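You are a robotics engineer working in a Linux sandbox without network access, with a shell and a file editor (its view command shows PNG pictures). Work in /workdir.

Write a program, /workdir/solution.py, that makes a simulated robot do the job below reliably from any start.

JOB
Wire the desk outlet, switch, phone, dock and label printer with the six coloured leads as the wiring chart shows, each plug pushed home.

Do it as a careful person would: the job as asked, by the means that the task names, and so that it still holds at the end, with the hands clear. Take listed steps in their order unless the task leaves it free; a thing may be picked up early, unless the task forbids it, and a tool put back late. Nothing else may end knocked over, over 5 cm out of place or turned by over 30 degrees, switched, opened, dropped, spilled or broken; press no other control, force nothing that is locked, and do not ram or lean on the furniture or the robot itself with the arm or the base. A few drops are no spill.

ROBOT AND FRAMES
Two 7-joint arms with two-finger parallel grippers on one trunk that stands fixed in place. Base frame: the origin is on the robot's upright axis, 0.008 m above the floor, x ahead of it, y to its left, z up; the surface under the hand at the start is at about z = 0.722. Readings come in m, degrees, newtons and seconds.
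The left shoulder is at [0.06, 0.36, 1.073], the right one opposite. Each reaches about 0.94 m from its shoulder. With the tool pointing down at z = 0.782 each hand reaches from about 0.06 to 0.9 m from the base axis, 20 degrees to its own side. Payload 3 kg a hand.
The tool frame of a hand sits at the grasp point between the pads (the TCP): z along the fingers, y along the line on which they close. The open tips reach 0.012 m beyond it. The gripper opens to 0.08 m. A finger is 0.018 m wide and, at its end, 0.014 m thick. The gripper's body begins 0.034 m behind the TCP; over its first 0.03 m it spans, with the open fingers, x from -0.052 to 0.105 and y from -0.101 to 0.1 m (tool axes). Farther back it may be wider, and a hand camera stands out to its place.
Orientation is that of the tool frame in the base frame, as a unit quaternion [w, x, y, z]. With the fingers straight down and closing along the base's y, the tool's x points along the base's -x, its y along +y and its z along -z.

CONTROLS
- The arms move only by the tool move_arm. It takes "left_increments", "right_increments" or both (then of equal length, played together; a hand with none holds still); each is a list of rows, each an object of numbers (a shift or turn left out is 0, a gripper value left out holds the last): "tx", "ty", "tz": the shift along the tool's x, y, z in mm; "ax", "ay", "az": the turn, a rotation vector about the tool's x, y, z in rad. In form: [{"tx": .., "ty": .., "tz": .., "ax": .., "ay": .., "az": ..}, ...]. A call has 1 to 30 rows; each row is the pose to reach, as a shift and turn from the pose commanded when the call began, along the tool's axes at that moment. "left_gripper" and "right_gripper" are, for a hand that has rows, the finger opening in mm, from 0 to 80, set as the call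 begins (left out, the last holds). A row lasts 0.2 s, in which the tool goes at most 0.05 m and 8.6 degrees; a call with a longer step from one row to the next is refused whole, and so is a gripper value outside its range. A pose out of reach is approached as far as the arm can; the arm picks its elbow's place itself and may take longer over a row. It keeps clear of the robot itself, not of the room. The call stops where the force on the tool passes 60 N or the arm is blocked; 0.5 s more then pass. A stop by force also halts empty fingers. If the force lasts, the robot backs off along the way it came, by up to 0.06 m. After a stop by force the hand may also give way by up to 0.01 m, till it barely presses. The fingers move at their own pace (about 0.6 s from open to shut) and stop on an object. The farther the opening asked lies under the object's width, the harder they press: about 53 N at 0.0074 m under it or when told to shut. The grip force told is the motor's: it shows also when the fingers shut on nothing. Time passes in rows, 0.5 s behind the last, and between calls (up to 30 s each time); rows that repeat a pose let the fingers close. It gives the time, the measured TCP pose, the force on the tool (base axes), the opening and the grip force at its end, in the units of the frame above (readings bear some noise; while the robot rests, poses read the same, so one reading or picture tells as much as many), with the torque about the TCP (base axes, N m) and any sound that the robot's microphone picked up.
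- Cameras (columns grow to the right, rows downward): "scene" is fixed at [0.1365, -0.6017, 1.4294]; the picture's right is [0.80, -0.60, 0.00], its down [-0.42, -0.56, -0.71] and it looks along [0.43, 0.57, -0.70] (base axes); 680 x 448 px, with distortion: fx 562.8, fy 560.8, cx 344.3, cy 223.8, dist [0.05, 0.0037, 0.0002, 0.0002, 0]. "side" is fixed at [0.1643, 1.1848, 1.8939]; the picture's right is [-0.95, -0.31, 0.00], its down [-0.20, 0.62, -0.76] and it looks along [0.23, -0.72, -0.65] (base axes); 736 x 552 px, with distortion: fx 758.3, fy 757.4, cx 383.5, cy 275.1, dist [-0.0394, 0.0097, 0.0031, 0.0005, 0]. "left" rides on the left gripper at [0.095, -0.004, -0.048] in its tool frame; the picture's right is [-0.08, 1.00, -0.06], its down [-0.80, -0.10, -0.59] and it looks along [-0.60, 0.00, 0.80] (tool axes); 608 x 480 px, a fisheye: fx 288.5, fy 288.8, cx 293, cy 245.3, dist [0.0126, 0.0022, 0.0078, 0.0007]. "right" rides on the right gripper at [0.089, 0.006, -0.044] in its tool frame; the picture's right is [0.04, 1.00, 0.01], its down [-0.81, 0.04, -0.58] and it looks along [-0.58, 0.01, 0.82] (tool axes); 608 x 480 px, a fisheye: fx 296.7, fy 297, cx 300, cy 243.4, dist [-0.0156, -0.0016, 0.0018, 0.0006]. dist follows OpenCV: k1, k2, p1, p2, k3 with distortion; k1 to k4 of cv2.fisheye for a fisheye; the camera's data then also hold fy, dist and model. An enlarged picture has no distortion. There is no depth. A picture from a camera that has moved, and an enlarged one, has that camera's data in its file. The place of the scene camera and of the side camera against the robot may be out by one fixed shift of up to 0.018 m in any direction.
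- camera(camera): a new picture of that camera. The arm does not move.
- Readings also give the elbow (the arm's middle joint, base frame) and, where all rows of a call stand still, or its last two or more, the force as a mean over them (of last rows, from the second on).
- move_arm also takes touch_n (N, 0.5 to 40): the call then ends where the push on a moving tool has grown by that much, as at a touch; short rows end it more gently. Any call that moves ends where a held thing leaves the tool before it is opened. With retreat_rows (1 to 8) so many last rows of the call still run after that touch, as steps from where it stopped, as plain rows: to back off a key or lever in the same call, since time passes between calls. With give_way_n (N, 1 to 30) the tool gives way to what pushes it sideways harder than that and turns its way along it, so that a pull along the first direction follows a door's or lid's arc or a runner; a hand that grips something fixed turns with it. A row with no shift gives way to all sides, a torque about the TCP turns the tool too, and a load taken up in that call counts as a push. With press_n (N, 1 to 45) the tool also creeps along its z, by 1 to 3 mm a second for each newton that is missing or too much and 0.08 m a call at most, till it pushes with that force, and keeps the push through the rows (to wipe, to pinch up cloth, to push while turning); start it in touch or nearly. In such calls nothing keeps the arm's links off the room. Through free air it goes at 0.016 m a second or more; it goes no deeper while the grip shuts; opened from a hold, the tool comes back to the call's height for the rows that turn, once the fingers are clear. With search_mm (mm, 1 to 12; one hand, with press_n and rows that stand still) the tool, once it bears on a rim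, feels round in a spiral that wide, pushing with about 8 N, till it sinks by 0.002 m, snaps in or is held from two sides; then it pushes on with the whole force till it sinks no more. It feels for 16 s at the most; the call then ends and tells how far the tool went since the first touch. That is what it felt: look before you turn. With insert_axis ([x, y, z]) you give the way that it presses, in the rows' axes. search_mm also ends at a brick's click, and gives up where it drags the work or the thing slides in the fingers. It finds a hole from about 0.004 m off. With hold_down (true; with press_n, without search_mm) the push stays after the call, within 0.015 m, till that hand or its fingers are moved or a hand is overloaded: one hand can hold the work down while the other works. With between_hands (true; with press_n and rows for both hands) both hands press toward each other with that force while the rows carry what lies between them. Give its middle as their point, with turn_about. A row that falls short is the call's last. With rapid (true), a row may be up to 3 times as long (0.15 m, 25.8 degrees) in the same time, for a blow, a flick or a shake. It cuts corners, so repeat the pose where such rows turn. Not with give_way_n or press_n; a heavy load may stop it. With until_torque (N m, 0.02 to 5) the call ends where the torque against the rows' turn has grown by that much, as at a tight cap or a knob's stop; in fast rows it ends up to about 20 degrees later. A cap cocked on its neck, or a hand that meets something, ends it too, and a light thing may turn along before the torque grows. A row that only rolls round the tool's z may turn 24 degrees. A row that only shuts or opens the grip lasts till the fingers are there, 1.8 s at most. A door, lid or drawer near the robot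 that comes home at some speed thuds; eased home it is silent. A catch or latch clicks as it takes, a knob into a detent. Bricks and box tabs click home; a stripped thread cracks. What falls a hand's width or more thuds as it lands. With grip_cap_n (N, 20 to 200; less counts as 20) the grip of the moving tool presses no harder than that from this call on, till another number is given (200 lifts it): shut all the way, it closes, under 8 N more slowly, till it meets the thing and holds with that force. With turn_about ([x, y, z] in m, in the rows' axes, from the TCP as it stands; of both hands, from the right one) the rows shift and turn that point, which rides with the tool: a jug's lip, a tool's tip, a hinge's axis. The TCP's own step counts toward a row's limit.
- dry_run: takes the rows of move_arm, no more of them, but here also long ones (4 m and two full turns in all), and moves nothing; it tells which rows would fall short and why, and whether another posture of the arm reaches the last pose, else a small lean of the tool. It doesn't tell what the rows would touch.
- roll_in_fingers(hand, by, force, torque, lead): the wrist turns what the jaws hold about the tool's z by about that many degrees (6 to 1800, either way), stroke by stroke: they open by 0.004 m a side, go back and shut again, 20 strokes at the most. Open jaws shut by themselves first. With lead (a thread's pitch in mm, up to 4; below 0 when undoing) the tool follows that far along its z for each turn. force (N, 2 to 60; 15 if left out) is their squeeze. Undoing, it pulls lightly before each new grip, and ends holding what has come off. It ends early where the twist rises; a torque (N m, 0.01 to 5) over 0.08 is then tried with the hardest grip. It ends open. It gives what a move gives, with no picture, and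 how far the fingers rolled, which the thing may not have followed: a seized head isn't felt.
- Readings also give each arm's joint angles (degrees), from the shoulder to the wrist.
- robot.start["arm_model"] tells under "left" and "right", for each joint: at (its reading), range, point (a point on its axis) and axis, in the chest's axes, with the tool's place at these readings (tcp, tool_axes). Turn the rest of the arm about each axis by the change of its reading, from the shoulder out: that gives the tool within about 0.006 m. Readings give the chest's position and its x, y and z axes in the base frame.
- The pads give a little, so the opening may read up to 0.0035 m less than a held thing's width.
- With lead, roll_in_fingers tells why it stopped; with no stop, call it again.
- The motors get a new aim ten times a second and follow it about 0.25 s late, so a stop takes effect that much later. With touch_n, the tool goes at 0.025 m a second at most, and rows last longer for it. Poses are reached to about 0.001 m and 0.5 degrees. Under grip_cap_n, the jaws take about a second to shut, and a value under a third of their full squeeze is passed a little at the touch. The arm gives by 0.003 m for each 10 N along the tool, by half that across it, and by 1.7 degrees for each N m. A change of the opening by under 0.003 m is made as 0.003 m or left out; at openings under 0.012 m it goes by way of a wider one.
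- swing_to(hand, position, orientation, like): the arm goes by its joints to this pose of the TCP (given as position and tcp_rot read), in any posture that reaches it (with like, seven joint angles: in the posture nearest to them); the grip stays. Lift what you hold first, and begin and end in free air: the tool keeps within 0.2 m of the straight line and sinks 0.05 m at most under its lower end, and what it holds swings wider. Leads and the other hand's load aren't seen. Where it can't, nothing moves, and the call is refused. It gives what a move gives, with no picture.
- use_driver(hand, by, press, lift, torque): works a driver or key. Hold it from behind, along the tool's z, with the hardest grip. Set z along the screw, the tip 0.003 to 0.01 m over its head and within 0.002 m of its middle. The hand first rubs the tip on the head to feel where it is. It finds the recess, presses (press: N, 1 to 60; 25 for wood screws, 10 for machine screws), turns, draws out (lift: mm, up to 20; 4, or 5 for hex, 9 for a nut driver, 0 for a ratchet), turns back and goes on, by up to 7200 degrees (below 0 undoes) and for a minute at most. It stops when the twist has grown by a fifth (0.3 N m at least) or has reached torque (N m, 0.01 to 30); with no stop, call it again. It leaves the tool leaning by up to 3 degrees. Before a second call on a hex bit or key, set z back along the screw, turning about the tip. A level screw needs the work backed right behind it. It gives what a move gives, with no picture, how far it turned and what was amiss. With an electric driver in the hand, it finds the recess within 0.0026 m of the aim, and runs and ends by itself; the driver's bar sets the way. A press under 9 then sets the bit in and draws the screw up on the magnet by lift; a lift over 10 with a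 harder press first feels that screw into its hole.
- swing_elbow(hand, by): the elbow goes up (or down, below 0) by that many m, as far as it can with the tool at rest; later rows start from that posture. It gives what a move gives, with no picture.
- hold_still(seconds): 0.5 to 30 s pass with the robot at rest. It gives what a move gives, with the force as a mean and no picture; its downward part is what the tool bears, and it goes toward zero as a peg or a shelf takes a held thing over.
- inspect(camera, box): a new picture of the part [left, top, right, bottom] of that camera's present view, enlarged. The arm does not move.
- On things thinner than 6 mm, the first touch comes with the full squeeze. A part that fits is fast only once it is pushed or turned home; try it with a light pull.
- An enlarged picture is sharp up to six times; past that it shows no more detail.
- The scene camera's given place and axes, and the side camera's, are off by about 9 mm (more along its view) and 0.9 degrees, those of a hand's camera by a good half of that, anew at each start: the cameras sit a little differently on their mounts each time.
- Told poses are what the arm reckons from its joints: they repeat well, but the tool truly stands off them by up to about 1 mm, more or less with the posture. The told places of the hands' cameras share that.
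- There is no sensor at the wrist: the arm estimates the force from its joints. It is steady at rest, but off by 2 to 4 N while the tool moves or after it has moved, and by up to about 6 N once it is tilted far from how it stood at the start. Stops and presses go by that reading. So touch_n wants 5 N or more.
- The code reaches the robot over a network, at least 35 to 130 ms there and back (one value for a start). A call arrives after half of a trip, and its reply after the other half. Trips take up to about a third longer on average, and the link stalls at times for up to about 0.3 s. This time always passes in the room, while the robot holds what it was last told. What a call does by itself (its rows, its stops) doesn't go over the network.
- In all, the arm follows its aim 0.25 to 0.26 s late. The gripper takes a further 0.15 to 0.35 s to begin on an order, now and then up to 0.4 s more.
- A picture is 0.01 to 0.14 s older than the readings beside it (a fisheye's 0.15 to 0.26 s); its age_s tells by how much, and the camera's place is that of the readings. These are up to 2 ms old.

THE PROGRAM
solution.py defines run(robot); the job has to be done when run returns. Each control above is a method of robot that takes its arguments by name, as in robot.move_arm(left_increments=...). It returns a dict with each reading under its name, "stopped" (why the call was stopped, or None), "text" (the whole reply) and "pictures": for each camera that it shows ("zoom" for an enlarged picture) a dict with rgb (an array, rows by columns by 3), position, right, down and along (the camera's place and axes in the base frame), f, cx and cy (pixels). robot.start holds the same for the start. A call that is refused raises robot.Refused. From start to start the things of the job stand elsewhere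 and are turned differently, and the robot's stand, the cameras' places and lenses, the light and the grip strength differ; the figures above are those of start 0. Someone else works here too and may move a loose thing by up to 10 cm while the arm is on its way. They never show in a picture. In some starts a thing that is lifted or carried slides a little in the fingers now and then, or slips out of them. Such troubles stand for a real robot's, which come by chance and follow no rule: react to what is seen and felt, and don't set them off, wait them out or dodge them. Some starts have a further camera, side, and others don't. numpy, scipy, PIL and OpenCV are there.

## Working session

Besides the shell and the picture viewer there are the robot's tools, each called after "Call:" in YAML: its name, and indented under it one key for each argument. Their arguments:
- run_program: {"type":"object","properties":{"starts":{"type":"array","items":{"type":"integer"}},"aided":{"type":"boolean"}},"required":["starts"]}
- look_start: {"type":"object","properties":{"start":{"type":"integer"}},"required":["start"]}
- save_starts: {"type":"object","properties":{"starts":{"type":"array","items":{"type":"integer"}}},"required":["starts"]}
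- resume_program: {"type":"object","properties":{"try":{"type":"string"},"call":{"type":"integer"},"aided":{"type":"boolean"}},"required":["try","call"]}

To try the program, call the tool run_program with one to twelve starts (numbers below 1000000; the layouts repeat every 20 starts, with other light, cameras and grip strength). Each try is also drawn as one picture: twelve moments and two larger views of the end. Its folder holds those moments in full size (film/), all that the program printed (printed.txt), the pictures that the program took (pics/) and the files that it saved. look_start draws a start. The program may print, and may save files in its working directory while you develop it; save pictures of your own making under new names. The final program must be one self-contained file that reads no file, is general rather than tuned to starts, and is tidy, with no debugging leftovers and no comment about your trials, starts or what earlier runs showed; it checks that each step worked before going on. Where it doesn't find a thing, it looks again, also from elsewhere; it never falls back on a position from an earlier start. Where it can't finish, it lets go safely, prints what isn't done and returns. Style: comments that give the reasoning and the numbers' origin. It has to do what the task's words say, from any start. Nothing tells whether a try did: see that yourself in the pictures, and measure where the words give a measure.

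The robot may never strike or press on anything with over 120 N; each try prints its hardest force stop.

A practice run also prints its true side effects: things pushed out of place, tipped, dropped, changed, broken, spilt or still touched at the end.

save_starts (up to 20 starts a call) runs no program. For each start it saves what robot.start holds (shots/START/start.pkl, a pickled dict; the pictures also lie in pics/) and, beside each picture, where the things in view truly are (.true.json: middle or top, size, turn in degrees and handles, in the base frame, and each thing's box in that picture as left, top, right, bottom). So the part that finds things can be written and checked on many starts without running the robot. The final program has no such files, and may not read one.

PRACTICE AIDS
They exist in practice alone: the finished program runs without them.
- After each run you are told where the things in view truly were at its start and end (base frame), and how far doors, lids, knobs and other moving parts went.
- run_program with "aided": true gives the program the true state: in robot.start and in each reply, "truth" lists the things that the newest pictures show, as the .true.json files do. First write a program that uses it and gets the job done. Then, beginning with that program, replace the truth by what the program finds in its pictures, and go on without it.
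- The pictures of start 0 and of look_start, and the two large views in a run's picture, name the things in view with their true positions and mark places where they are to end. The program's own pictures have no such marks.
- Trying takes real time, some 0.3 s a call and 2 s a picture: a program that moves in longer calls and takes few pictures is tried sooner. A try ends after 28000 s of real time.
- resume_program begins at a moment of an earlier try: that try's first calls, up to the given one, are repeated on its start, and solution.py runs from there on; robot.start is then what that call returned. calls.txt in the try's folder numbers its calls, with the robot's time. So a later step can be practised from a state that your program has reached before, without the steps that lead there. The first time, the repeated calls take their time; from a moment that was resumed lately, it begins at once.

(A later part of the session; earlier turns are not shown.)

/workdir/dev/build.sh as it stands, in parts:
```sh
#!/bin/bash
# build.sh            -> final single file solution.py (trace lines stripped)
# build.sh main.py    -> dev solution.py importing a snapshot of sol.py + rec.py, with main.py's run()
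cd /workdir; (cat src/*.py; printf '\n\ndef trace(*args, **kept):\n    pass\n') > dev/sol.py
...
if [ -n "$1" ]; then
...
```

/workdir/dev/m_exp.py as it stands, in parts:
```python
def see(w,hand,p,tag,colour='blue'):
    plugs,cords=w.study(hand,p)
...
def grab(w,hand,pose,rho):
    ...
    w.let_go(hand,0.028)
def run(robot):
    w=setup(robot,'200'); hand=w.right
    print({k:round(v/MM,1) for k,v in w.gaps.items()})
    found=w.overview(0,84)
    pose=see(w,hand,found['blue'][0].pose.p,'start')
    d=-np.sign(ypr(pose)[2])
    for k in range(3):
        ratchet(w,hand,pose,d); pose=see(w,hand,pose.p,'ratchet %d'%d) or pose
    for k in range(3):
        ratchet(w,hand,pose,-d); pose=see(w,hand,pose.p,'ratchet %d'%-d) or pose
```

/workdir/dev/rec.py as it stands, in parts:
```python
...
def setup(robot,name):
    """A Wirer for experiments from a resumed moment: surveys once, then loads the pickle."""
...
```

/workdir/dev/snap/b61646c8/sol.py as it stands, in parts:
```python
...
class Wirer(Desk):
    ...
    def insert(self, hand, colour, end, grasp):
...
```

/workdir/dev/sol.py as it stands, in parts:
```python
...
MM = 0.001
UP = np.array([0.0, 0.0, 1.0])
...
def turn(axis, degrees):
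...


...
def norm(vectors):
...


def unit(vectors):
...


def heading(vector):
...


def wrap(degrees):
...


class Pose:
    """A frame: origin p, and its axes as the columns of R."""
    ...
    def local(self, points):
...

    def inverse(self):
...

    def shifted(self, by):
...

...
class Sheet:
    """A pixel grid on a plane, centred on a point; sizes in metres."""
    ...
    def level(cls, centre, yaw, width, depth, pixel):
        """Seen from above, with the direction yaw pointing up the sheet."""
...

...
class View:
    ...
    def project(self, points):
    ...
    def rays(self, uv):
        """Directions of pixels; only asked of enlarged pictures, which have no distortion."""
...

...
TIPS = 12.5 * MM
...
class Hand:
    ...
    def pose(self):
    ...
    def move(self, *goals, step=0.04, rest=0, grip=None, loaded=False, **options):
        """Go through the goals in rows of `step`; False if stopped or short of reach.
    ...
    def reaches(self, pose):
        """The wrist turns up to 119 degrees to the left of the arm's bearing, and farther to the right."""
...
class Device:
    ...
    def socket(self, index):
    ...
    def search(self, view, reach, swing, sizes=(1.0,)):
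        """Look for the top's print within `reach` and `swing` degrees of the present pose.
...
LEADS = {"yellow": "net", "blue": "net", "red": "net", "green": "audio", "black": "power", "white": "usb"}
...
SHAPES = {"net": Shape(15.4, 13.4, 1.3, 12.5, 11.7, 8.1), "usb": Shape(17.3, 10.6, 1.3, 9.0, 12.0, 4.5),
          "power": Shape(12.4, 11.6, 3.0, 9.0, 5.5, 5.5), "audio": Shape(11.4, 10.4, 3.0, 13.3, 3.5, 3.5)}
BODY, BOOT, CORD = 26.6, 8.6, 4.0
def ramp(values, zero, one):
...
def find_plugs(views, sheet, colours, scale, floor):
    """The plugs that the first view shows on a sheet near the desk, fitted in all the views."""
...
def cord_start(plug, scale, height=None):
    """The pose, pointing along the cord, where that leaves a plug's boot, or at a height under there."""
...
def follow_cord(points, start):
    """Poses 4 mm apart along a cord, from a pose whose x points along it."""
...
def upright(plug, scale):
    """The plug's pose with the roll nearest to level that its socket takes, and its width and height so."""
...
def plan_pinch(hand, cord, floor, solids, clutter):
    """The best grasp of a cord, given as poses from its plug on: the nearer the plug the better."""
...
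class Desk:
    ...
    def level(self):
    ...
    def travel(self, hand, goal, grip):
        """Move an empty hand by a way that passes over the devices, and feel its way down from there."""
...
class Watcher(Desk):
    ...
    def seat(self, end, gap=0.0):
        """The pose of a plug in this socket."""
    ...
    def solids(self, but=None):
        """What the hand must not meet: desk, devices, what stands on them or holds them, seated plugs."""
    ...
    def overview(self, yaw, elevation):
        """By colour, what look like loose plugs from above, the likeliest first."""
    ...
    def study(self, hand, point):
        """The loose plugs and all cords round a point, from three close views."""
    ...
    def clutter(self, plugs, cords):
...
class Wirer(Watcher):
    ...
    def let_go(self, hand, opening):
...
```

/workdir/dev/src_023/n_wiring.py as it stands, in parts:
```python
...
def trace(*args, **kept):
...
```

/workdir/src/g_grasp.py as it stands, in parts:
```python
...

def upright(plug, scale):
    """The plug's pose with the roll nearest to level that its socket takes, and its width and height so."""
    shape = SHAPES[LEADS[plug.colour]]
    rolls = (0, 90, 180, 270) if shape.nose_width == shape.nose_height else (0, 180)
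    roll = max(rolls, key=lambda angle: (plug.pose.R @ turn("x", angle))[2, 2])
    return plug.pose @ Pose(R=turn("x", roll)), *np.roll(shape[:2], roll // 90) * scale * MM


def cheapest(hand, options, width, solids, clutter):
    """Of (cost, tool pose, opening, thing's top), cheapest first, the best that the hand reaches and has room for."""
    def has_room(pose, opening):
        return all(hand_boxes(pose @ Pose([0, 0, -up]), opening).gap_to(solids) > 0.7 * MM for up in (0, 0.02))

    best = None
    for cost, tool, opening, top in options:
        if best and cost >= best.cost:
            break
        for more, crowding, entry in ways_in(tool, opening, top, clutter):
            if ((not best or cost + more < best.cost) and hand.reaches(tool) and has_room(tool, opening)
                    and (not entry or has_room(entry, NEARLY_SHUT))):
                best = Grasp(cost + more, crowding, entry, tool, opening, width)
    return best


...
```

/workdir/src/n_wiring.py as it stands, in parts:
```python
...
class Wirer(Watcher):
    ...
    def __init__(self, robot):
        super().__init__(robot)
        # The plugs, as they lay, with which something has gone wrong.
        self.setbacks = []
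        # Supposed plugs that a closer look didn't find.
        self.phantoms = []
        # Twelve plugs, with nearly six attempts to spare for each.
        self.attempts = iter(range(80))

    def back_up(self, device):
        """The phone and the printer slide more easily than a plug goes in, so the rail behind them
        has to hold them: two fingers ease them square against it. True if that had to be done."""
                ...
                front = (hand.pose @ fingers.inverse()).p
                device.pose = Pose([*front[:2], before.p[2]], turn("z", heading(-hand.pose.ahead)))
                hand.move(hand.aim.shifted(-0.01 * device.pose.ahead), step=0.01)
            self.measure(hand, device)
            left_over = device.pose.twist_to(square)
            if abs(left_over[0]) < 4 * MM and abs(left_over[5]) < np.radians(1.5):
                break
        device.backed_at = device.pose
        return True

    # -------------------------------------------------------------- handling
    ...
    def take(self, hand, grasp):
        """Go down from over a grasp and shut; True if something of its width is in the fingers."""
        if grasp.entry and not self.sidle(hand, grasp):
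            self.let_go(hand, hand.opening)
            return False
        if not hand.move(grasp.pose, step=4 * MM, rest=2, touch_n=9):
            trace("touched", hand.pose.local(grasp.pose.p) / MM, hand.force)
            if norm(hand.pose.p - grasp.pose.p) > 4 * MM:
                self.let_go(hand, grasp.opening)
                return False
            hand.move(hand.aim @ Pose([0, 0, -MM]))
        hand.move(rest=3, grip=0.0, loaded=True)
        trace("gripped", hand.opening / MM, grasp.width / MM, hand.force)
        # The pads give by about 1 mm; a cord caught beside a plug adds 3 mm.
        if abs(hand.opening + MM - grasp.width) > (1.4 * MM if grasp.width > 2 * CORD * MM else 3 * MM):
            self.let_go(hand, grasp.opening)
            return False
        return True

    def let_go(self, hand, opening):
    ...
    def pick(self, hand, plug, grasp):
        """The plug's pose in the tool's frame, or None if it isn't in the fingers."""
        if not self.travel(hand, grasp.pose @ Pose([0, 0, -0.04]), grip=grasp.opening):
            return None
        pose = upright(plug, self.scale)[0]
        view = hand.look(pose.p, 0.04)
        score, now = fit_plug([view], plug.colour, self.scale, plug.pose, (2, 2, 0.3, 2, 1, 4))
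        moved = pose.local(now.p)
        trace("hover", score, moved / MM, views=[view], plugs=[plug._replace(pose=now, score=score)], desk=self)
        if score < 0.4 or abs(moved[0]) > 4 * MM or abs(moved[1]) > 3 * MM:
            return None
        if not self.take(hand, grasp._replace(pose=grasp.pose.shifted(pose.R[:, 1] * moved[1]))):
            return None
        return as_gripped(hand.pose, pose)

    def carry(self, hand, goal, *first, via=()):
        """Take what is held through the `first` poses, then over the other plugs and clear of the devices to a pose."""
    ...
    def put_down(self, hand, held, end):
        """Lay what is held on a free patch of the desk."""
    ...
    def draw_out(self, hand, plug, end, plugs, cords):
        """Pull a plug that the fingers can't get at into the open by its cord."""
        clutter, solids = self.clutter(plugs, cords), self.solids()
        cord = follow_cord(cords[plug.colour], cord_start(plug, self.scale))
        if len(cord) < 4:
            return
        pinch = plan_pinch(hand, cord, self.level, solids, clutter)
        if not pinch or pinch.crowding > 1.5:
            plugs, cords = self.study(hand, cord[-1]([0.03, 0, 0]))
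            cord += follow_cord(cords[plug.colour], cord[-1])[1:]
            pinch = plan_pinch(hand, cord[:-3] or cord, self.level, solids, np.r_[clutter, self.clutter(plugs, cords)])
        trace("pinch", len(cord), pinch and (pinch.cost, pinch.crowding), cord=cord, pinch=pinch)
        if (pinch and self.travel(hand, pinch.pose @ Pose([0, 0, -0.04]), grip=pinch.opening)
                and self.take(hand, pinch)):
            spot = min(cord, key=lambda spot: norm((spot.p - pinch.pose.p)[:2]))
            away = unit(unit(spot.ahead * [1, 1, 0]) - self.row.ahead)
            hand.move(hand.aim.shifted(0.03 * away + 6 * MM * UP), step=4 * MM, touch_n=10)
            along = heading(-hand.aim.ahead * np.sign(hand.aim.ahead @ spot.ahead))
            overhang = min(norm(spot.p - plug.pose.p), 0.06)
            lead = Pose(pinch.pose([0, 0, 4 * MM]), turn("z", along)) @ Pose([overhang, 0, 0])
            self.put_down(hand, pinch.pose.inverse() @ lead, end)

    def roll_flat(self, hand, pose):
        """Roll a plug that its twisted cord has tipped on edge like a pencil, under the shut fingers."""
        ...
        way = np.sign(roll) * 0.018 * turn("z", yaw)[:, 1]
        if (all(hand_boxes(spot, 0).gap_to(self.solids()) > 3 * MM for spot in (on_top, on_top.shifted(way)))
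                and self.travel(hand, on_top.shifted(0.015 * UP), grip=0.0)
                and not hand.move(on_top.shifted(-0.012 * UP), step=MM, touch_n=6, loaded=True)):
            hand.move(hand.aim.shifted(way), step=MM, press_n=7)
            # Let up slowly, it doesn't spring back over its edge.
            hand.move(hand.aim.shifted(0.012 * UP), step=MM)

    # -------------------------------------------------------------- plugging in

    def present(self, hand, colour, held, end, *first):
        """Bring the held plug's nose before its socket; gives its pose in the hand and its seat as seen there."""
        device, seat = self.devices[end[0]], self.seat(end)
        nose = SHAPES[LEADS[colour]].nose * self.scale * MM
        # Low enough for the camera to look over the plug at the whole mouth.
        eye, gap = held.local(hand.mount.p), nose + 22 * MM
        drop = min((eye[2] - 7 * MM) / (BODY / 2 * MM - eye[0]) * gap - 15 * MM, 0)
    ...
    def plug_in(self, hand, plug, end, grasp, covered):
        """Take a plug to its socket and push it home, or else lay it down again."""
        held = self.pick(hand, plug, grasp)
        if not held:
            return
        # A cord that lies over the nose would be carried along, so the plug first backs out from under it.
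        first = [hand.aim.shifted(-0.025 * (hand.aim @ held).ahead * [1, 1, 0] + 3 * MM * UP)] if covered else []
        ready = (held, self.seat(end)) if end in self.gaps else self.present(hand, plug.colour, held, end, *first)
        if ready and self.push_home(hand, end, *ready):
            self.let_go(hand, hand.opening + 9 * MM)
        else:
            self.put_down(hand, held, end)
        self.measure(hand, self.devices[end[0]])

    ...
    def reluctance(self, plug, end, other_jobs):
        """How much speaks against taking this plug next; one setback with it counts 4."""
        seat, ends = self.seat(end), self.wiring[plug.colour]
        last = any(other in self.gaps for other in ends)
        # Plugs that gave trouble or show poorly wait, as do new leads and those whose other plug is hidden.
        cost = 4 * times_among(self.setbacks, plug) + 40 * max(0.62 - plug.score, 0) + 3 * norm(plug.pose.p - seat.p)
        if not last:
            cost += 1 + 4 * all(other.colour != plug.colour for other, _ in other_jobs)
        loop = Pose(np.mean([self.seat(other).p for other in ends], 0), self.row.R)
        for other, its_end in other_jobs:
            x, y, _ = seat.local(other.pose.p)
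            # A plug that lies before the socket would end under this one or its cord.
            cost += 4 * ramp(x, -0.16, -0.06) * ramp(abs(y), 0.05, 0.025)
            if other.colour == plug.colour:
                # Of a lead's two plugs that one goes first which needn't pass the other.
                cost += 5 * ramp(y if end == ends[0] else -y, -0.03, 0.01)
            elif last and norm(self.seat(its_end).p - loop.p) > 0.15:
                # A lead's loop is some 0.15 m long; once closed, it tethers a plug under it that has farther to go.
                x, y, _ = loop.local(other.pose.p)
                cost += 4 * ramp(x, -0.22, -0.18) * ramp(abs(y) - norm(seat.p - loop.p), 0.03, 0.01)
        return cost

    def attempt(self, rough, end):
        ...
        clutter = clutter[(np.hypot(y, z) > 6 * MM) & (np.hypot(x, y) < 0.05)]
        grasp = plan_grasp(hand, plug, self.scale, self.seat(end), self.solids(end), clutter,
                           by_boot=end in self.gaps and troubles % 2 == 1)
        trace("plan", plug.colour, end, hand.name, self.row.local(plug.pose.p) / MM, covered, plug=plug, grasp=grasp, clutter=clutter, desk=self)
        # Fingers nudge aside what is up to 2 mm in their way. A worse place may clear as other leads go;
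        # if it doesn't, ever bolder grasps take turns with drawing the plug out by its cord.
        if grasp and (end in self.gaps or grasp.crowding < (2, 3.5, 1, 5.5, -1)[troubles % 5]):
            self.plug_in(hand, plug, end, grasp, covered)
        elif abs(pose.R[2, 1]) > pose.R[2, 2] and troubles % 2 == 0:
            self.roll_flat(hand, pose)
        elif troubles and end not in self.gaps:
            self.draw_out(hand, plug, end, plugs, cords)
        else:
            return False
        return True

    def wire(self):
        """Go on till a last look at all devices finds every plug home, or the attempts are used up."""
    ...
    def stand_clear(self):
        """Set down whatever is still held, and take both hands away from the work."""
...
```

Call:
resume_program:
  try: "031_start200"
  call: 694
  aided: false

```text
start 200: the program ran to its end; ended at 1863 s after 220 calls; force stops 0; side effects: none; picture: runs/032_start200/film.png
truly, at the start (base frame, m): yellow lead middle [0.456, 0.127, 0.725]; yellow plug middle [0.544, 0.186, 0.729], turned -74.0 degrees; yellow plug middle [0.575, 0.141, 0.729], turned -71.0 degrees; black lead middle [0.367, 0.244, 0.72]; black plug middle [0.446, 0.298, 0.728], turned -81.0 degrees; black plug middle [0.49, 0.255, 0.728], turned -77.0 degrees; blue lead middle [0.459, -0.116, 0.725]; blue plug middle [0.563, -0.064, 0.729], turned -79.0 degrees; blue plug middle [0.574, -0.157, 0.729], turned -96.0 degrees; green lead middle [0.463, 0.036, 0.725]; green plug middle [0.572, 0.023, 0.727], turned -128.0 degrees; green plug middle [0.561, -0.016, 0.727], turned -99.0 degrees; red lead middle [0.335, -0.259, 0.726]; red plug middle [0.452, -0.224, 0.729], turned -95.0 degrees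; red plug middle [0.429, -0.344, 0.729], turned -113.0 degrees; white lead middle [0.421, -0.236, 0.725]
truly, at the end (base frame, m): yellow lead middle [0.552, 0.179, 0.736]; yellow plug middle [0.668, 0.249, 0.751], turned -100.0 degrees; yellow plug middle [0.638, 0.075, 0.751], turned -100.0 degrees; black lead middle [0.546, 0.179, 0.737]; black plug middle [0.659, 0.207, 0.751], turned -100.0 degrees; black plug middle [0.643, 0.118, 0.751], turned -100.0 degrees; blue lead middle [0.516, -0.036, 0.739]; blue plug middle [0.63, 0.032, 0.751], turned -99.0 degrees; blue plug middle [0.495, -0.02, 0.731], turned 110.0 degrees; green lead middle [0.497, -0.151, 0.739]; green plug middle [0.614, -0.078, 0.751], turned -100.0 degrees; green plug middle [0.581, -0.255, 0.751], turned -100.0 degrees; red lead middle [0.495, -0.142, 0.734]; red plug middle [0.605, -0.122, 0.751], turned -101.0 degrees; red plug middle [0.588, -0.215, 0.751], turned -99.0 degrees; white lead middle [0.497, -0.284, 0.743]
{('OUTLET', 0): np.float64(0.4), ('OUTLET', 1): np.float64(0.6), ('SWITCH', 1): np.float64(0.4), ('SWITCH', 2): np.float64(0.3), ('SWITCH', 0): np.float64(0.4), ('PHONE', 2): np.float64(0.6), ('PHONE', 1): np.float64(0.4), ('DOCK', 0): np.float64(0.5), ('DOCK', 1): np.float64(0.2), ('DOCK', 2): np.float64(0.5), ('PRINTER', 0): np.float64(0.6)}
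start #7 [-144. -105.   10.] [24.4 -3.9 86.4] 0.56
  grab 19.0 True tips below centre -1.3 open 13.2
  roll True open 13.2
ratchet -1 #8 [-142. -105.   10.] [21.7 -1.9 78.4] 0.53
  grab 19.0 True tips below centre -0.9 open 13.2
  roll True open 13.2
ratchet -1 #9 [-140. -105.   10.] [20.5 -2.  76.8] 0.57
  grab 19.0 False tips below centre -0.9 open 13.2
  roll True open 13.0
ratchet -1 #10 [-139. -105.   10.] [19.7 -2.3 78.3] 0.54
  grab -19.0 True tips below centre -0.9 open 13.0
  roll True open 13.0
ratchet 1 #11 [-138. -110.    9.] [22.3 -1.7 79. ] 0.57
  grab -19.0 True tips below centre -0.9 open 13.0
  roll True open 13.0
ratchet 1 #12 [-138. -114.   10.] [25.2 -1.6 78. ] 0.57
  grab -19.0 True tips below centre -0.4 open 13.2
  roll True open 13.2
ratchet 1 #13 [-138. -118.   10.] [28.6 -2.3 77.3] 0.57
```

```bash
cd /workdir; python3 dev/near.py 032_start200 0.5 -0.02 0.731 0 3000 9 165 close 2>&1 | tail -3
```

```text
18 [876, 878, 880, 894, 896, 898, 914, 916, 918, 933, 935, 937, 951, 953, 955, 970, 972, 974]
```

View /workdir/v/a.png

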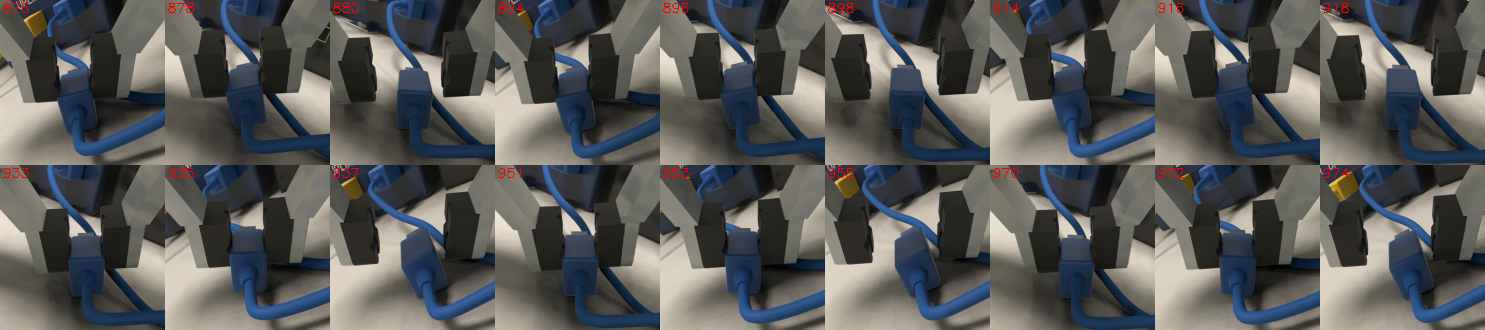

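```bash
cd /workdir && sed -n '540,561p' runs/031_start200/calls.txt | tr '\n' '|'; cat > dev/t20.py <<'E'
import sys; sys.path.insert(0,'/workdir/dev')
import sol,rec,pickle,glob; from sol import *; from rec import *
w=pickle.load(open('/workdir/dev/state_200.pkl','rb'))
def load(n,hand): return pic(glob.glob(f'/workdir/runs/031_start200/pics/{n}_*.png')[0],hand.fix)
ims=[]
for ns,gone in (((598,600,602),[('PHONE',1)]),((667,669,671),[('PHONE',1)])):
    for g in gone: w.gaps.pop(g,None)
    best=None
    for hand in w.hands:
        vs=[load(n,hand) for n in ns]; it=iter(vs)
        v=vs[1]; ray=v.rays(np.array([304.,304.])); P=v.pose.p+ray*(w.level+.007-v.pose.p[2])/ray[2]
        w.view_from=lambda *a:next(it)
        plugs,cords=w.study(hand,P); b=[p for p in plugs if p.colour=='blue']
        if b and(not best or b[0].score>best[0].score): best=(b[0],hand,plugs,cords,vs)
    plug,hand,plugs,cords,vs=best
    print(hand.name,plug.score,w.row.local(plug.pose.p)/MM,ypr(plug.pose,w.row))
    cord=follow_cord(cords['blue'],cord_start(plug,w.scale))
    pinch=plan_pinch(hand,cord,w.level,w.solids(),w.clutter(plugs,cords))
    print(len(cord),pinch.cost,pinch.crowding,pinch.entry,w.row.local(pinch.pose.p)/MM,wrap(heading(-pinch.pose.ahead)-w.row.yaw),pinch.opening)
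    spot=min(cord,key=lambda s:norm((s.p-pinch.pose.p)[:2])); print('spot',w.row.local(spot.p)/MM,wrap(spot.yaw+180-w.row.yaw))
    for v in vs:
        im=v.rgb[...,::-1].copy()
        for s in cord: cv2.circle(im,v.project(s.p).astype(int),3,(0,255,255),-1)
        for sd in(-1,1):
            o=pinch.opening/2
            cv2.polylines(im,[v.project(pinch.pose([[x,sd*y,TIPS] for x,y in((-.009,o),(.009,o),(.009,o+.014),(-.009,o+.014))])).astype(np.int32)],True,(255,0,255),2)
        ims.append(cv2.resize(im,(330,330),interpolation=cv2.INTER_AREA)[::-1,::-1])
cv2.imwrite('/workdir/v/a.png',np.vstack([np.hstack(ims[:3]),np.hstack(ims[3:])]))
E
python3 dev/t20.py 2>&1 | tail
```

```text
540 1103.7 s inspect|541 1106.5 s move_arm|542 1106.6 s inspect|543 1109.4 s move_arm|544 1109.5 s inspect|545 1117.5 s move_arm|546 1122.1 s move_arm|547 1123.9 s move_arm|548 1126.7 s move_arm|549 1128.5 s move_arm|550 1130.1 s move_arm|551 1131.7 s move_arm|552 1133.9 s move_arm|553 1138.9 s move_arm|554 1143.9 s move_arm|555 1145.1 s move_arm|556 1146.7 s move_arm|557 1149.1 s move_arm|558 1152.7 s move_arm|559 1155.6 s move_arm|560 1155.7 s inspect|561 1158.6 s move_arm|right 0.7517703771591187 [  -9.7754 -238.1875    6.8761] [-28.    0.6  -1.5]
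13 5.175 0.0 <sol.Pose object at 0x7f4960875d90> [ -58.2563 -212.6859   13.5   ] -5.140584649894066 0.02066666666666667
spot [ -58.2563 -212.6859    5.7037] -25.14058464989398
right 0.6156285405158997 [ -52.5843 -148.9396   10.689 ] [-15.6  10.3 108.7]
24 0.20337628495223542 0.052250856634823616 None [ -79.9947 -141.2724   22.625 ] -15.636827690867534 0.014
spot [ -79.9947 -141.2724   16.125 ] -15.636827690867449
```

View /workdir/v/a.png

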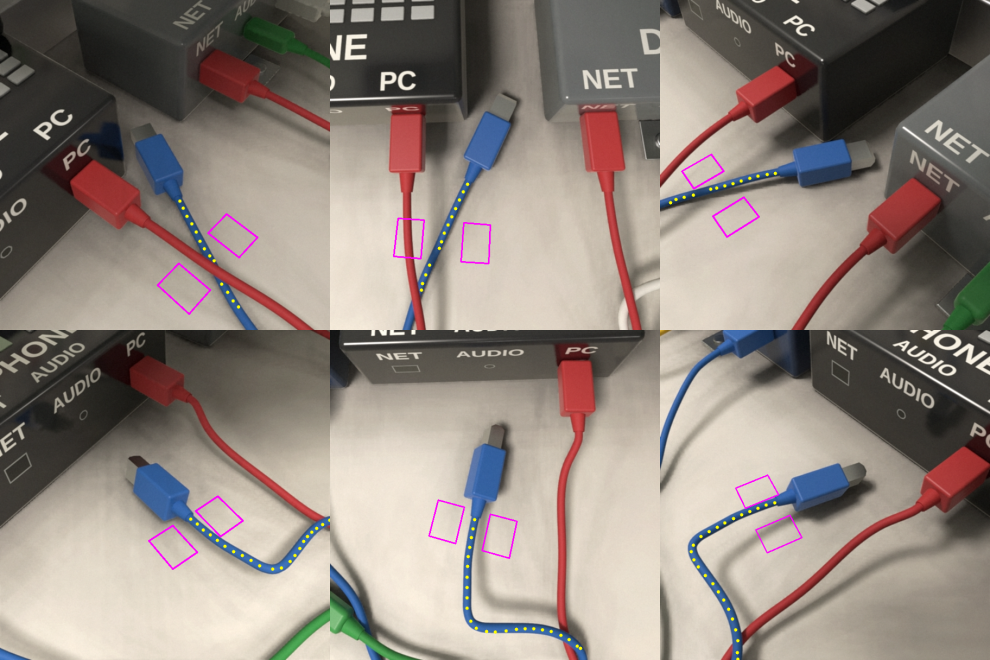

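```bash
cd /workdir && cat > dev/t21.py <<'E'
import sys; sys.path.insert(0,'/workdir/dev')
import sol,rec,pickle,glob,os,json; from sol import *; from rec import *
from multiprocessing import Pool
w=pickle.load(open('/workdir/dev/state_200.pkl','rb'))
D='/workdir/runs/031_start200/pics/'
nums=sorted(int(os.path.basename(f).split('_')[0]) for f in glob.glob(D+'*zoom*.png'))
def load(n,hand): return pic(glob.glob(D+f'{n:03d}_*.png')[0],hand.fix)
tops=[633,669,699,769,847,899,978,1077,1130,1206,1228,1282,1310,1337,1365,1417,1464,1516,1593,1670,1751,1831,1888,1918,1947,1972,2019,2046,2100,2126,2149,2226,2275,2303,2356,2380]
def one(n):
    i=nums.index(n); best=None
    for hand in w.hands:
        vs=[load(k,hand) for k in (nums[i],nums[i-1],nums[i+1])]
        v=vs[0]; ray=v.rays(np.array([304.,304.])); P=v.pose.p+ray*(w.level+.007-v.pose.p[2])/ray[2]
        b=find_plugs(vs,Sheet.level(P,w.row.yaw,0.08,0.08,1.25*MM),['blue'],w.scale,w.level)
        if b and(not best or b[0].score>best.score): best=b[0]
    nx=load(nums[i+2],w.left)
    if not best: return f'{n}:none'
    return '%d:%.0f/z%.0f/s%.2f%s'%(n,ypr(upright(best,w.scale)[0])[2],(best.pose.p[2]-w.level)/MM,best.score,' HOVER' if norm(nx.pose.p-best.pose.p)<0.17 else '')
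with Pool(4) as p: print(' | '.join(p.map(one,tops)))
E
OMP_NUM_THREADS=1 timeout 560 python3 dev/t21.py 2>&1 | tail
```

```text
Traceback (most recent call last):
  File "/workdir/dev/t21.py", line 19, in <module>
    with Pool(4) as p: print(' | '.join(p.map(one,tops)))
                                        ~~~~~^^^^^^^^^^
IndexError: list index out of range
```

```bash
cd /workdir && sed -i 's/nx=load(nums\[i+2\],w.left)/nx=load(nums[min(i+2,len(nums)-1)],w.left)/' dev/t21.py && OMP_NUM_THREADS=1 timeout 560 python3 dev/t21.py 2>&1 | tail
```

```text
633:-50/z13/s0.62 | 669:-71/z11/s0.62 | 699:80/z10/s0.60 | 769:86/z9/s0.58 | 847:70/z10/s0.56 | 899:76/z11/s0.56 | 978:86/z11/s0.56 | 1077:83/z10/s0.58 | 1130:64/z13/s0.63 | 1206:44/z10/s0.53 HOVER | 1228:55/z12/s0.61 | 1282:51/z10/s0.67 | 1310:21/z11/s0.53 HOVER | 1337:68/z12/s0.52 | 1365:58/z11/s0.63 | 1417:-30/z10/s0.59 | 1464:68/z10/s0.58 | 1516:62/z11/s0.61 | 1593:66/z10/s0.51 | 1670:64/z11/s0.65 | 1751:64/z11/s0.62 | 1831:62/z11/s0.65 | 1888:32/z13/s0.68 HOVER | 1918:57/z12/s0.67 HOVER | 1947:66/z11/s0.52 | 1972:55/z11/s0.61 | 2019:57/z11/s0.62 | 2046:53/z11/s0.51 | 2100:21/z9/s0.76 HOVER | 2126:68/z11/s0.52 | 2149:54/z12/s0.60 | 2226:49/z10/s0.67 | 2275:30/z13/s0.57 HOVER | 2303:34/z11/s0.57 HOVER | 2356:57/z10/s0.72 | 2380:51/z10/s0.71
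```

```bash
cd /workdir && python3 - <<'E' 2>&1 | tail
s=open('dev/m_exp.py').read()
s=s[:s.index('def run(robot)')]+'''
def shuffle(w,hand,pose,kind):
    st=grab(w,hand,pose,0); t=hand.aim; G=st.inverse()@t
    def P(x,y,z,yaw=0,pitch=0,roll=0): return w.row@Pose([x,y,z],turn('z',yaw)@turn('y',-pitch)@turn('x',roll))@G
    x,y,z=w.row.local(pose.p); end=P(-0.11,-0.09,0.012)
    if kind=='up': way=[P(x,y,0.08),P(x+.03,y,0.14,0,50),P(x+.03,y,0.30,0,50)]
    if kind=='left': way=[P(x,y,0.05),P(-0.16,y+.02,0.05,80),P(-0.2,y+0.25,0.05,80)]
    if kind in('tw+','tw-'):
        d=100 if kind=='tw+' else -100
        way=[P(x,y,0.13),P(-0.14,y,0.15,0,0,d),P(-0.14,y,0.30,0,0,d)]
    if kind=='yl': way=[P(x,y,0.05)]; end=P(-0.16,-0.04,0.012,80)
    if kind=='yr': way=[P(x,y,0.05)]; end=P(-0.18,-0.12,0.012,-80)
    ok=hand.move(*way,step=5*MM,touch_n=7)
    print('  ',kind,ok,np.round(w.row.local(hand.pose.p)/MM),hand.force,'open %.1f'%(hand.opening/MM))
    robot=w.robot; robot.camera(camera='scene')
    back=[q for q in way[-2::-1]]
    hand.move(*back,end.shifted(0.04*UP),step=5*MM,touch_n=15)
    hand.move(end.shifted(0.04*UP),end,step=5*MM,touch_n=8)
    w.let_go(hand,0.028)
def run(robot):
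    w=setup(robot,'200'); hand=w.right
    def again(tag):
        found=w.overview(0,84)
        return see(w,hand,found['blue'][0].pose.p,tag)
    pose=again('start')
    for kind in ('yl','yr','left','up','tw-','left','up'):
        shuffle(w,hand,pose,kind); pose=again(kind)
        if pose is None: break
'''
open('dev/m_exp.py','w').write(s)
E
dev/build.sh dev/m_exp.py
```

```text
(no output)
```

Call:
resume_program:
  try: "031_start200"
  call: 694
  aided: false

```text
start 200: the program ran to its end; ended at 2022 s after 228 calls; force stops 0; side effects: none; picture: runs/033_start200/film.png
truly, at the start (base frame, m): yellow lead middle [0.456, 0.127, 0.725]; yellow plug middle [0.544, 0.186, 0.729], turned -74.0 degrees; yellow plug middle [0.575, 0.141, 0.729], turned -71.0 degrees; black lead middle [0.367, 0.244, 0.72]; black plug middle [0.446, 0.298, 0.728], turned -81.0 degrees; black plug middle [0.49, 0.255, 0.728], turned -77.0 degrees; blue lead middle [0.459, -0.116, 0.725]; blue plug middle [0.563, -0.064, 0.729], turned -79.0 degrees; blue plug middle [0.574, -0.157, 0.729], turned -96.0 degrees; green lead middle [0.463, 0.036, 0.725]; green plug middle [0.572, 0.023, 0.727], turned -128.0 degrees; green plug middle [0.561, -0.016, 0.727], turned -99.0 degrees; red lead middle [0.335, -0.259, 0.726]; red plug middle [0.452, -0.224, 0.729], turned -95.0 degrees; red plug middle [0.429, -0.344, 0.729], turned -113.0 degrees; white lead middle [0.421, -0.236, 0.725]
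truly, at the end (base frame, m): yellow lead middle [0.552, 0.179, 0.736]; yellow plug middle [0.668, 0.249, 0.751], turned -100.0 degrees; yellow plug middle [0.638, 0.075, 0.751], turned -100.0 degrees; black lead middle [0.546, 0.179, 0.737]; black plug middle [0.659, 0.207, 0.751], turned -100.0 degrees; black plug middle [0.643, 0.118, 0.751], turned -100.0 degrees; blue lead middle [0.51, -0.016, 0.75]; blue plug middle [0.63, 0.032, 0.751], turned -98.0 degrees; blue plug middle [0.525, 0.007, 0.736], turned -87.0 degrees; green lead middle [0.501, -0.138, 0.74]; green plug middle [0.614, -0.078, 0.751], turned -100.0 degrees; green plug middle [0.581, -0.255, 0.751], turned -100.0 degrees; red lead middle [0.508, -0.126, 0.736]; red plug middle [0.606, -0.121, 0.751], turned -102.0 degrees; red plug middle [0.588, -0.215, 0.751], turned -99.0 degrees; white lead middle [0.499, -0.283, 0.742]
start #2 [-144. -105.    8.] [25.2  1.5 85. ] 0.61
  grab 0 True tips below centre 2.8 open 13.0
   yl True [-146. -105.   60.] [ 0.1 -1.2 -1.2] open 13.0
yl #4 [-162.  -75.   10.] [58.3  2.7 76.2] 0.52
  grab 0 True tips below centre 2.8 open 13.2
   yr True [-164.  -75.   60.] [ 0.  -2.4 -2. ] open 13.2
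yr #6 [-153. -118.   11.] [-28.1  -4.1  52.1] 0.66
  grab 0 True tips below centre 2.8 open 13.2
   left False [-199.  122.   59.] [ 0.6 -5.4 -2.7] open 13.0
left #8 [-142.  -48.    9.] [62.9  1.9 18.1] 0.80
  grab 0 True tips below centre 2.8 open 15.1
   up True [-120.  -48.  304.] [ 0.9 -4.5  1.3] open 15.1
up #10 [-116.  -30.   10.] [ 32.9  -0.6 -40.5] 0.68
  grab 0 True tips below centre 2.8 open 19.4
   tw- False [-135.  -24.  145.] [-0.5 -2.9 -0.5] open 19.4
tw- #12 [-124.  -83.   11.] [10.1 -2.4 66.7] 0.55
  grab 0 False tips below centre 2.8 open 0.0
   left True [-201.  163.   69.] [-1.7 -4.  -2.3] open 0.0
left #14 [-125.  -74.    8.] [17.6  0.9 83.1] 0.59
  grab 0 True tips below centre 2.8 open 13.2
   up True [-103.  -74.  304.] [-0.5 -4.6 -2.1] open 13.0
up #16 [-114.  -86.   13.] [  5.5 -13.7  23.9] 0.77
```

```bash
cd /workdir; cat > dev/t22.py <<'E'
import sys; sys.path.insert(0,'/workdir/dev')
import sol,rec,pickle,glob,re; from sol import *; from rec import *
for d in sorted(glob.glob('/workdir/runs/02[136]_*')+glob.glob('/workdir/runs/030_*')):
    L=open(d+'/log.txt').read().splitlines(); out=[]; last=None
    for l in L:
        t=l.split()[1]
        if t=='CHOSE': last=None; col=l.split()[2]
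        if t=='plan': last=l
        if t=='pinch':
            if not last: out.append(col[:3]+':unseen'); continue
            n=int(re.search(r'#(\d+)',last)[1])
            try: k=pickle.load(open(glob.glob(d+f'/keep/{n-1:03d}_*')[0],'rb'))
            except Exception as e: out.append('?'); continue
            w=k['desk']; x,y,z=map(float,re.search(r'\[(.*?)\]',last)[1].split()); ins=''
            for c,ends in w.wiring.items():
                ys=sorted(w.row.local(w.seat(e).p)[1]/MM for e in ends)
                if c!=col and x>-200 and ys[0]-20<y<ys[1]+20:
                    m=sum(e in w.gaps for e in ends)
                    if m: ins+=c[0].upper() if m==2 else c[0]
            out.append('%s(%.0f)%s'%(col[:3],x,ins))
    print(d[-12:],' '.join(out))
E
python3 dev/t22.py 2>&1 | tail -40
```

```text
/021_start43 blu(-26)RG blu(-24)RG
/021_start44 gre(-52)B bla(-130)Y bla(-67)Y
/021_start45 bla(-119)Y
/021_start47 whi(-56)R
/021_start49 whi(-102) whi(-115) whi(-186)R gre(-90)B
/021_start50 whi(-159)G
/021_start51 
/021_start52 bla(-19)Y blu(-72)
/023_start54 
/023_start56 yel(-66)B yel(-126)B gre(-101)B
/023_start57 red(-53)W blu(-96)RG bla(-91)Y bla(-93)Y
/023_start58 yel(-35) blu(-4)G bla(-133)Y blu(-42)G red(-26)
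/023_start59 yel(-85)b blu(-44)G red(-188)W
/023_start65 
/023_start69 whi(-51) whi(-83) gre(-92)B gre(-112)B
/023_start72 bla:unseen red(-56) red(-90)W red(-86)W red(-80)G red(-107)W red(-103)G red(-108)G
026_start103 
026_start105 bla(-123)Y red:unseen red:unseen red(-40)G red(-56)G red(-58)G red:unseen red(-109)G red(-141)G red(-121)G red(-58)G red(-64)G red(-134)G red(-91)G red(-184)G red(-136)G red(-190)G red(-79)G
026_start107 gre(-156)B red(-122)W
026_start109 gre(-40)B
026_start112 blu(-73)
026_start117 bla(-77)Y
026_start118 yel(-34) bla(-133)Y blu(-127)G
026_start119 yel(-86)b red(-185)W red(-90)G
030_start110 whi(-160)
030_start111 blu(-24)G blu(-111)G red(-95)W
030_start114 whi(-53)g
030_start116 blu(-51)G whi(-90)rG whi(-90)RG
030_start122 
030_start125 red(-170)W
030_start129 red(-146)w whi(-45) whi:unseen whi(-31)R gre(-91)B
030_start138 yel(-35) red(-86)W bla(-133)Y
```

```bash
cd /workdir && cp -r src dev/src_031 && python3 - <<'E' 2>&1 | tail
def sub(f,old,new):
    p='src/'+f; s=open(p).read(); assert s.count(old)==1,(s.count(old),old); open(p,'w').write(s.replace(old,new))
def between(f,a,b,new):
    p='src/'+f; s=open(p).read(); i=s.index(a); j=s.index(b,i); open(p,'w').write(s[:i]+new+s[j:])
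between('g_grasp.py','def upright(','def cheapest(','''def holds(hand, grasp):
    """Whether the fingers are as far apart as they should be. The pads give by about 1 mm; a cord
    caught beside a plug adds 3 mm, a grip over its corners 2 to 4 mm, and its thin way is 2 mm less."""
    return abs(hand.opening + MM - grasp.width) < (1.4 * MM if grasp.width > 2 * CORD * MM else 3 * MM)


def upright(plug, scale):
    """The plug's pose with that face up from which to take it, and the width and height it needs for its socket."""
    shape = SHAPES[LEADS[plug.colour]]
    round_nose = shape.nose_width == shape.nose_height
    # A flat nose needs a broad face up, and the fingers can right it from 53 degrees, whose cotangent is 0.75.
    quarters = max(range(4), key=lambda k: (plug.pose.R @ turn("x", 90 * k))[2, 2]
                   * (0.75 if k % 2 and not round_nose else 1))
    return plug.pose @ Pose(R=turn("x", 90 * quarters)), *np.roll(shape[:2], quarters * round_nose) * scale * MM


''')
f='n_wiring.py'
sub(f,'''        """Go down from over a grasp and shut; True if something of its width is in the fingers."""''',
'''        """Go down from over a grasp and shut; False, with the hand back up, if something was in the way."""''')
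sub(f,'''        # The pads give by about 1 mm; a cord caught beside a plug adds 3 mm.
        if abs(hand.opening + MM - grasp.width) > (1.4 * MM if grasp.width > 2 * CORD * MM else 3 * MM):
            self.let_go(hand, grasp.opening)
            return False
        return True
''','''        return True
''')
sub(f,'''        """The plug's pose in the tool's frame, or None if it isn't in the fingers."""''',
'''        """Shut the fingers on a plug; gives its pose in the tool's frame, or None if they didn't get to it."""''')
between(f,'''        if (pinch and self.travel(hand, pinch.pose''','''    # -------------------------------------------------------------- plugging in''','''        if not (pinch and self.travel(hand, pinch.pose @ Pose([0, 0, -0.04]), grip=pinch.opening)
                and self.take(hand, pinch)):
            return
        if not holds(hand, pinch):
            self.let_go(hand, pinch.opening)
            return
        spot = min(cord, key=lambda spot: norm((spot.p - pinch.pose.p)[:2]))
        away = unit(unit(spot.ahead * [1, 1, 0]) - self.row.ahead)
        hand.move(hand.aim.shifted(0.03 * away + 6 * MM * UP), step=4 * MM, touch_n=10)
        along = heading(-hand.aim.ahead * np.sign(hand.aim.ahead @ spot.ahead))
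        overhang = min(norm(spot.p - plug.pose.p), 0.06)
        lead = Pose(pinch.pose([0, 0, 4 * MM]), turn("z", along)) @ Pose([overhang, 0, 0])
        self.put_down(hand, pinch.pose.inverse() @ lead, end)

    def straighten(self, hand, held, end):
        """A kinked or twisted cord keeps its plug on edge, and the desk keeps the hand from rolling so far.
        Drawn taut along the row, nose first, the cord loses its set, and the plug comes to lie anew."""
        side, across = next(self.sides), self.row.local(hand.aim.p)[1]
        # Along this stretch before the row only leads lie on the desk.
        way = [self.row @ Pose([-0.18, y, 0.05], turn("z", 70 * side)) @ held.inverse()
               for y in np.clip(across + side * np.arange(0.05, 0.42, 0.04), -0.48, 0.28)]
        way = [pose for pose in way if hand.reaches(pose)]
        if way and self.carry(hand, way[0]):
            hand.move(way[-1], step=5 * MM, touch_n=7)
            trace("taut", side, self.row.local(hand.pose.p) / MM, hand.force, hand.opening / MM)
            hand.move(way[0], step=5 * MM, touch_n=12)
        self.put_down(hand, held, end)

''')
sub(f,'''        if not held:
            return
        # A cord that lies over''','''        if not held:
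            return
        if not holds(hand, grasp):
            on_edge = hand.opening < grasp.width or abs(upright(plug, self.scale)[0].R[2, 1]) > 0.3
            if on_edge and hand.opening > 2 * CORD * MM and end not in self.gaps:
                self.straighten(hand, held, end)
            else:
                self.let_go(hand, grasp.opening)
            return
        # A cord that lies over''')
sub(f,'''        elif abs(pose.R[2, 1]) > pose.R[2, 2] and troubles % 2 == 0:
            self.roll_flat(hand, pose)
''','')
sub(f,'''        self.attempts = iter(range(80))
''','''        self.attempts = iter(range(80))
        # Cords are drawn straight to the left and to the right by turns.
        self.sides = itertools.cycle((1, -1))
''')
between(f,'''            elif last and norm(self.seat(its_end).p - loop.p) > 0.15:''','''        return cost''','''            elif last:
                # A lead's loop is some 0.15 m long. Once closed, it hems in a plug under it,
                # and tethers one that has farther than that to go.
                x, y, _ = loop.local(other.pose.p)
                under = ramp(x, -0.22, -0.18) * ramp(abs(y) - norm(seat.p - loop.p), 0.03, 0.01)
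                cost += under * (5 if norm(self.seat(its_end).p - loop.p) > 0.15 else 3.5)
''')
E
grep -n "pose = upright" -A3 src/n_wiring.py
cat > dev/m_exp2.py <<'E'
def run(robot):
    w=setup(robot,'200'); w.attempts=iter(range(12))
    w.wire(); w.stand_clear()
    print('home',sum(map(w.is_home,w.colours)))
E
dev/build.sh dev/m_exp2.py
```

```text
233:        pose = upright(plug, self.scale)[0]
234-        view = hand.look(pose.p, 0.04)
235-        score, now = fit_plug([view], plug.colour, self.scale, plug.pose, (2, 2, 0.3, 2, 1, 4))
236-        moved = pose.local(now.p)
--
482:        pose = upright(plug, self.scale)[0]
483-        x, y, z = pose.local(clutter).T
484-        covered = np.sum((x > 0) & (x < 0.028) & (abs(y) < 0.01) & (z > 5 * MM)) > 20
485-        clutter = clutter[(np.hypot(y, z) > 6 * MM) & (np.hypot(x, y) < 0.05)]
```

Call:
resume_program:
  try: "031_start200"
  call: 694
  aided: false

```text
start 200: the program ran to its end; ended at 1741 s after 131 calls; force stops 0; side effects: none; picture: runs/034_start200/film.png
truly, at the start (base frame, m): yellow lead middle [0.456, 0.127, 0.725]; yellow plug middle [0.544, 0.186, 0.729], turned -74.0 degrees; yellow plug middle [0.575, 0.141, 0.729], turned -71.0 degrees; black lead middle [0.367, 0.244, 0.72]; black plug middle [0.446, 0.298, 0.728], turned -81.0 degrees; black plug middle [0.49, 0.255, 0.728], turned -77.0 degrees; blue lead middle [0.459, -0.116, 0.725]; blue plug middle [0.563, -0.064, 0.729], turned -79.0 degrees; blue plug middle [0.574, -0.157, 0.729], turned -96.0 degrees; green lead middle [0.463, 0.036, 0.725]; green plug middle [0.572, 0.023, 0.727], turned -128.0 degrees; green plug middle [0.561, -0.016, 0.727], turned -99.0 degrees; red lead middle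 [0.335, -0.259, 0.726]; red plug middle [0.452, -0.224, 0.729], turned -95.0 degrees; red plug middle [0.429, -0.344, 0.729], turned -113.0 degrees; white lead middle [0.421, -0.236, 0.725]
truly, at the end (base frame, m): yellow lead middle [0.552, 0.179, 0.736]; yellow plug middle [0.668, 0.249, 0.751], turned -100.0 degrees; yellow plug middle [0.638, 0.075, 0.751], turned -100.0 degrees; black lead middle [0.546, 0.179, 0.737]; black plug middle [0.659, 0.207, 0.751], turned -100.0 degrees; black plug middle [0.643, 0.118, 0.751], turned -100.0 degrees; blue lead middle [0.54, -0.013, 0.764]; blue plug middle [0.63, 0.032, 0.751], turned -98.0 degrees; blue plug middle [0.622, -0.03, 0.751], turned 80.0 degrees; green lead middle [0.524, -0.113, 0.742]; green plug middle [0.614, -0.074, 0.751], turned -100.0 degrees; green plug middle [0.581, -0.255, 0.751], turned -101.0 degrees; red lead middle [0.524, -0.108, 0.734]; red plug middle [0.606, -0.118, 0.751], turned -102.0 degrees; red plug middle [0.588, -0.214, 0.751], turned -100.0 degrees; white lead middle [0.513, -0.28, 0.746]
home 12
```

```bash
cd /workdir && grep -v "scan\|measure\|study" runs/034_start200/log.txt | cut -c1-210; grep "measure" runs/034_start200/log.txt | tail -5 | cut -c1-200; python3 - <<'E' 2>&1 | tail
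import glob,cv2,numpy as np
fs=sorted(glob.glob('/workdir/runs/034_start200/film/*'))
ims=[cv2.imread(f)[150:380,130:560] for f in fs[-12:]]
for im,f in zip(ims,fs): cv2.putText(im,f.split('/')[-1],(2,12),0,0.45,(0,255,255),1)
cv2.imwrite('/workdir/v/a.png',np.vstack([np.hstack(ims[i:i+3]) for i in range(0,12,3)]))
E
```

```text
11|15s CHOSE blue ('PHONE', 0) 
21|30s plan blue ('PHONE', 0) right [-144.3 -105.4 8.3] False #4 ypr[23.0 -0.5 86.3] cost 2.7 crowd 0.1 lean 8 grip[-6.0 0.0 12.7] open 28 stance[23.0 -0.5 -3.7]
24|35s hover 0.80 [1.0 0.7 -1.0] #5
26|39s gripped 13.00 15.77 [-1.3 -3.1 -1.2] 
31|130s taut 1 [-179.4 215.5 62.4] [2.4 -10.5 -2.8] 13.00 
39|191s RESULT blue ('PHONE', 0) False 
47|202s CHOSE blue ('PHONE', 0) 
59|221s pushed PHONE [-1.3 -1.0 0.0] 
65|229s RESULT blue ('PHONE', 0) False 
72|239s CHOSE blue ('PHONE', 0) 
83|254s plan blue ('PHONE', 0) right [-193.0 -57.5 6.1] False #13 ypr[77.0 1.1 -0.6] cost 0.5 crowd 0.0 lean 8 grip[-3.0 -0.1 9.2] open 28 stance[77.0 1.1 -0.6]
86|258s hover 0.83 [1.1 0.1 -0.2] #14
88|262s gripped 15.10 15.77 [0.0 -4.6 -2.7] 
92|286s fits 0.41 [-0.1 0.3 1.2 0.2 -0.5 0.2] 0.49 [4.4 0.8 -0.9 0.3 -5.3 -0.0] 
92|286s held 0.41 #15
92|286s mouth [0.0 0.2 0.2] 
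96|305s push 10 [-6.8 0.3 0.4] [-0.4 -2.7 -0.8] 0 
98|315s push 28 [-0.7 0.2 0.3] [-2.5 -2.5 1.9] 1 
101|326s rock 25 [0.4 0.0 -0.0] [-14.9 -0.7 3.1] 1 
108|339s RESULT blue ('PHONE', 0) True 
113|345s measure OUTLET left [0.4 155.0 0.1] 0.33 0 0.84 [-0.2 0.1 0.1] 1 0.77 [-0.7 0.1 0.1] #17
117|350s measure SWITCH left [-0.3 -0.1 0.3] 0.06 1 0.90 [-0.4 -0.0 0.0] 2 0.76 [-0.4 -0.6 0.1] 0 0.69 [-0.4 0.0 -0.3] #18
122|357s measure PHONE right [1.8 -150.9 -0.3] -0.18 0 0.81 [-0.6 0.1 1.0] 2 0.81 [-0.7 1.0 0.5] 1 0.80 [-0.4 0.3 1.0] #19
126|361s measure DOCK right [0.2 -334.4 -0.4] -0.22 0 0.83 [-0.6 0.5 0.1] 1 0.81 [-0.4 0.4 0.3] 2 0.89 [-0.5 0.1 0.2] #20
130|366s measure PRINTER right [1.6 -482.1 0.9] -0.35 0 0.78 [-0.6 0.4 -0.6] #21
```

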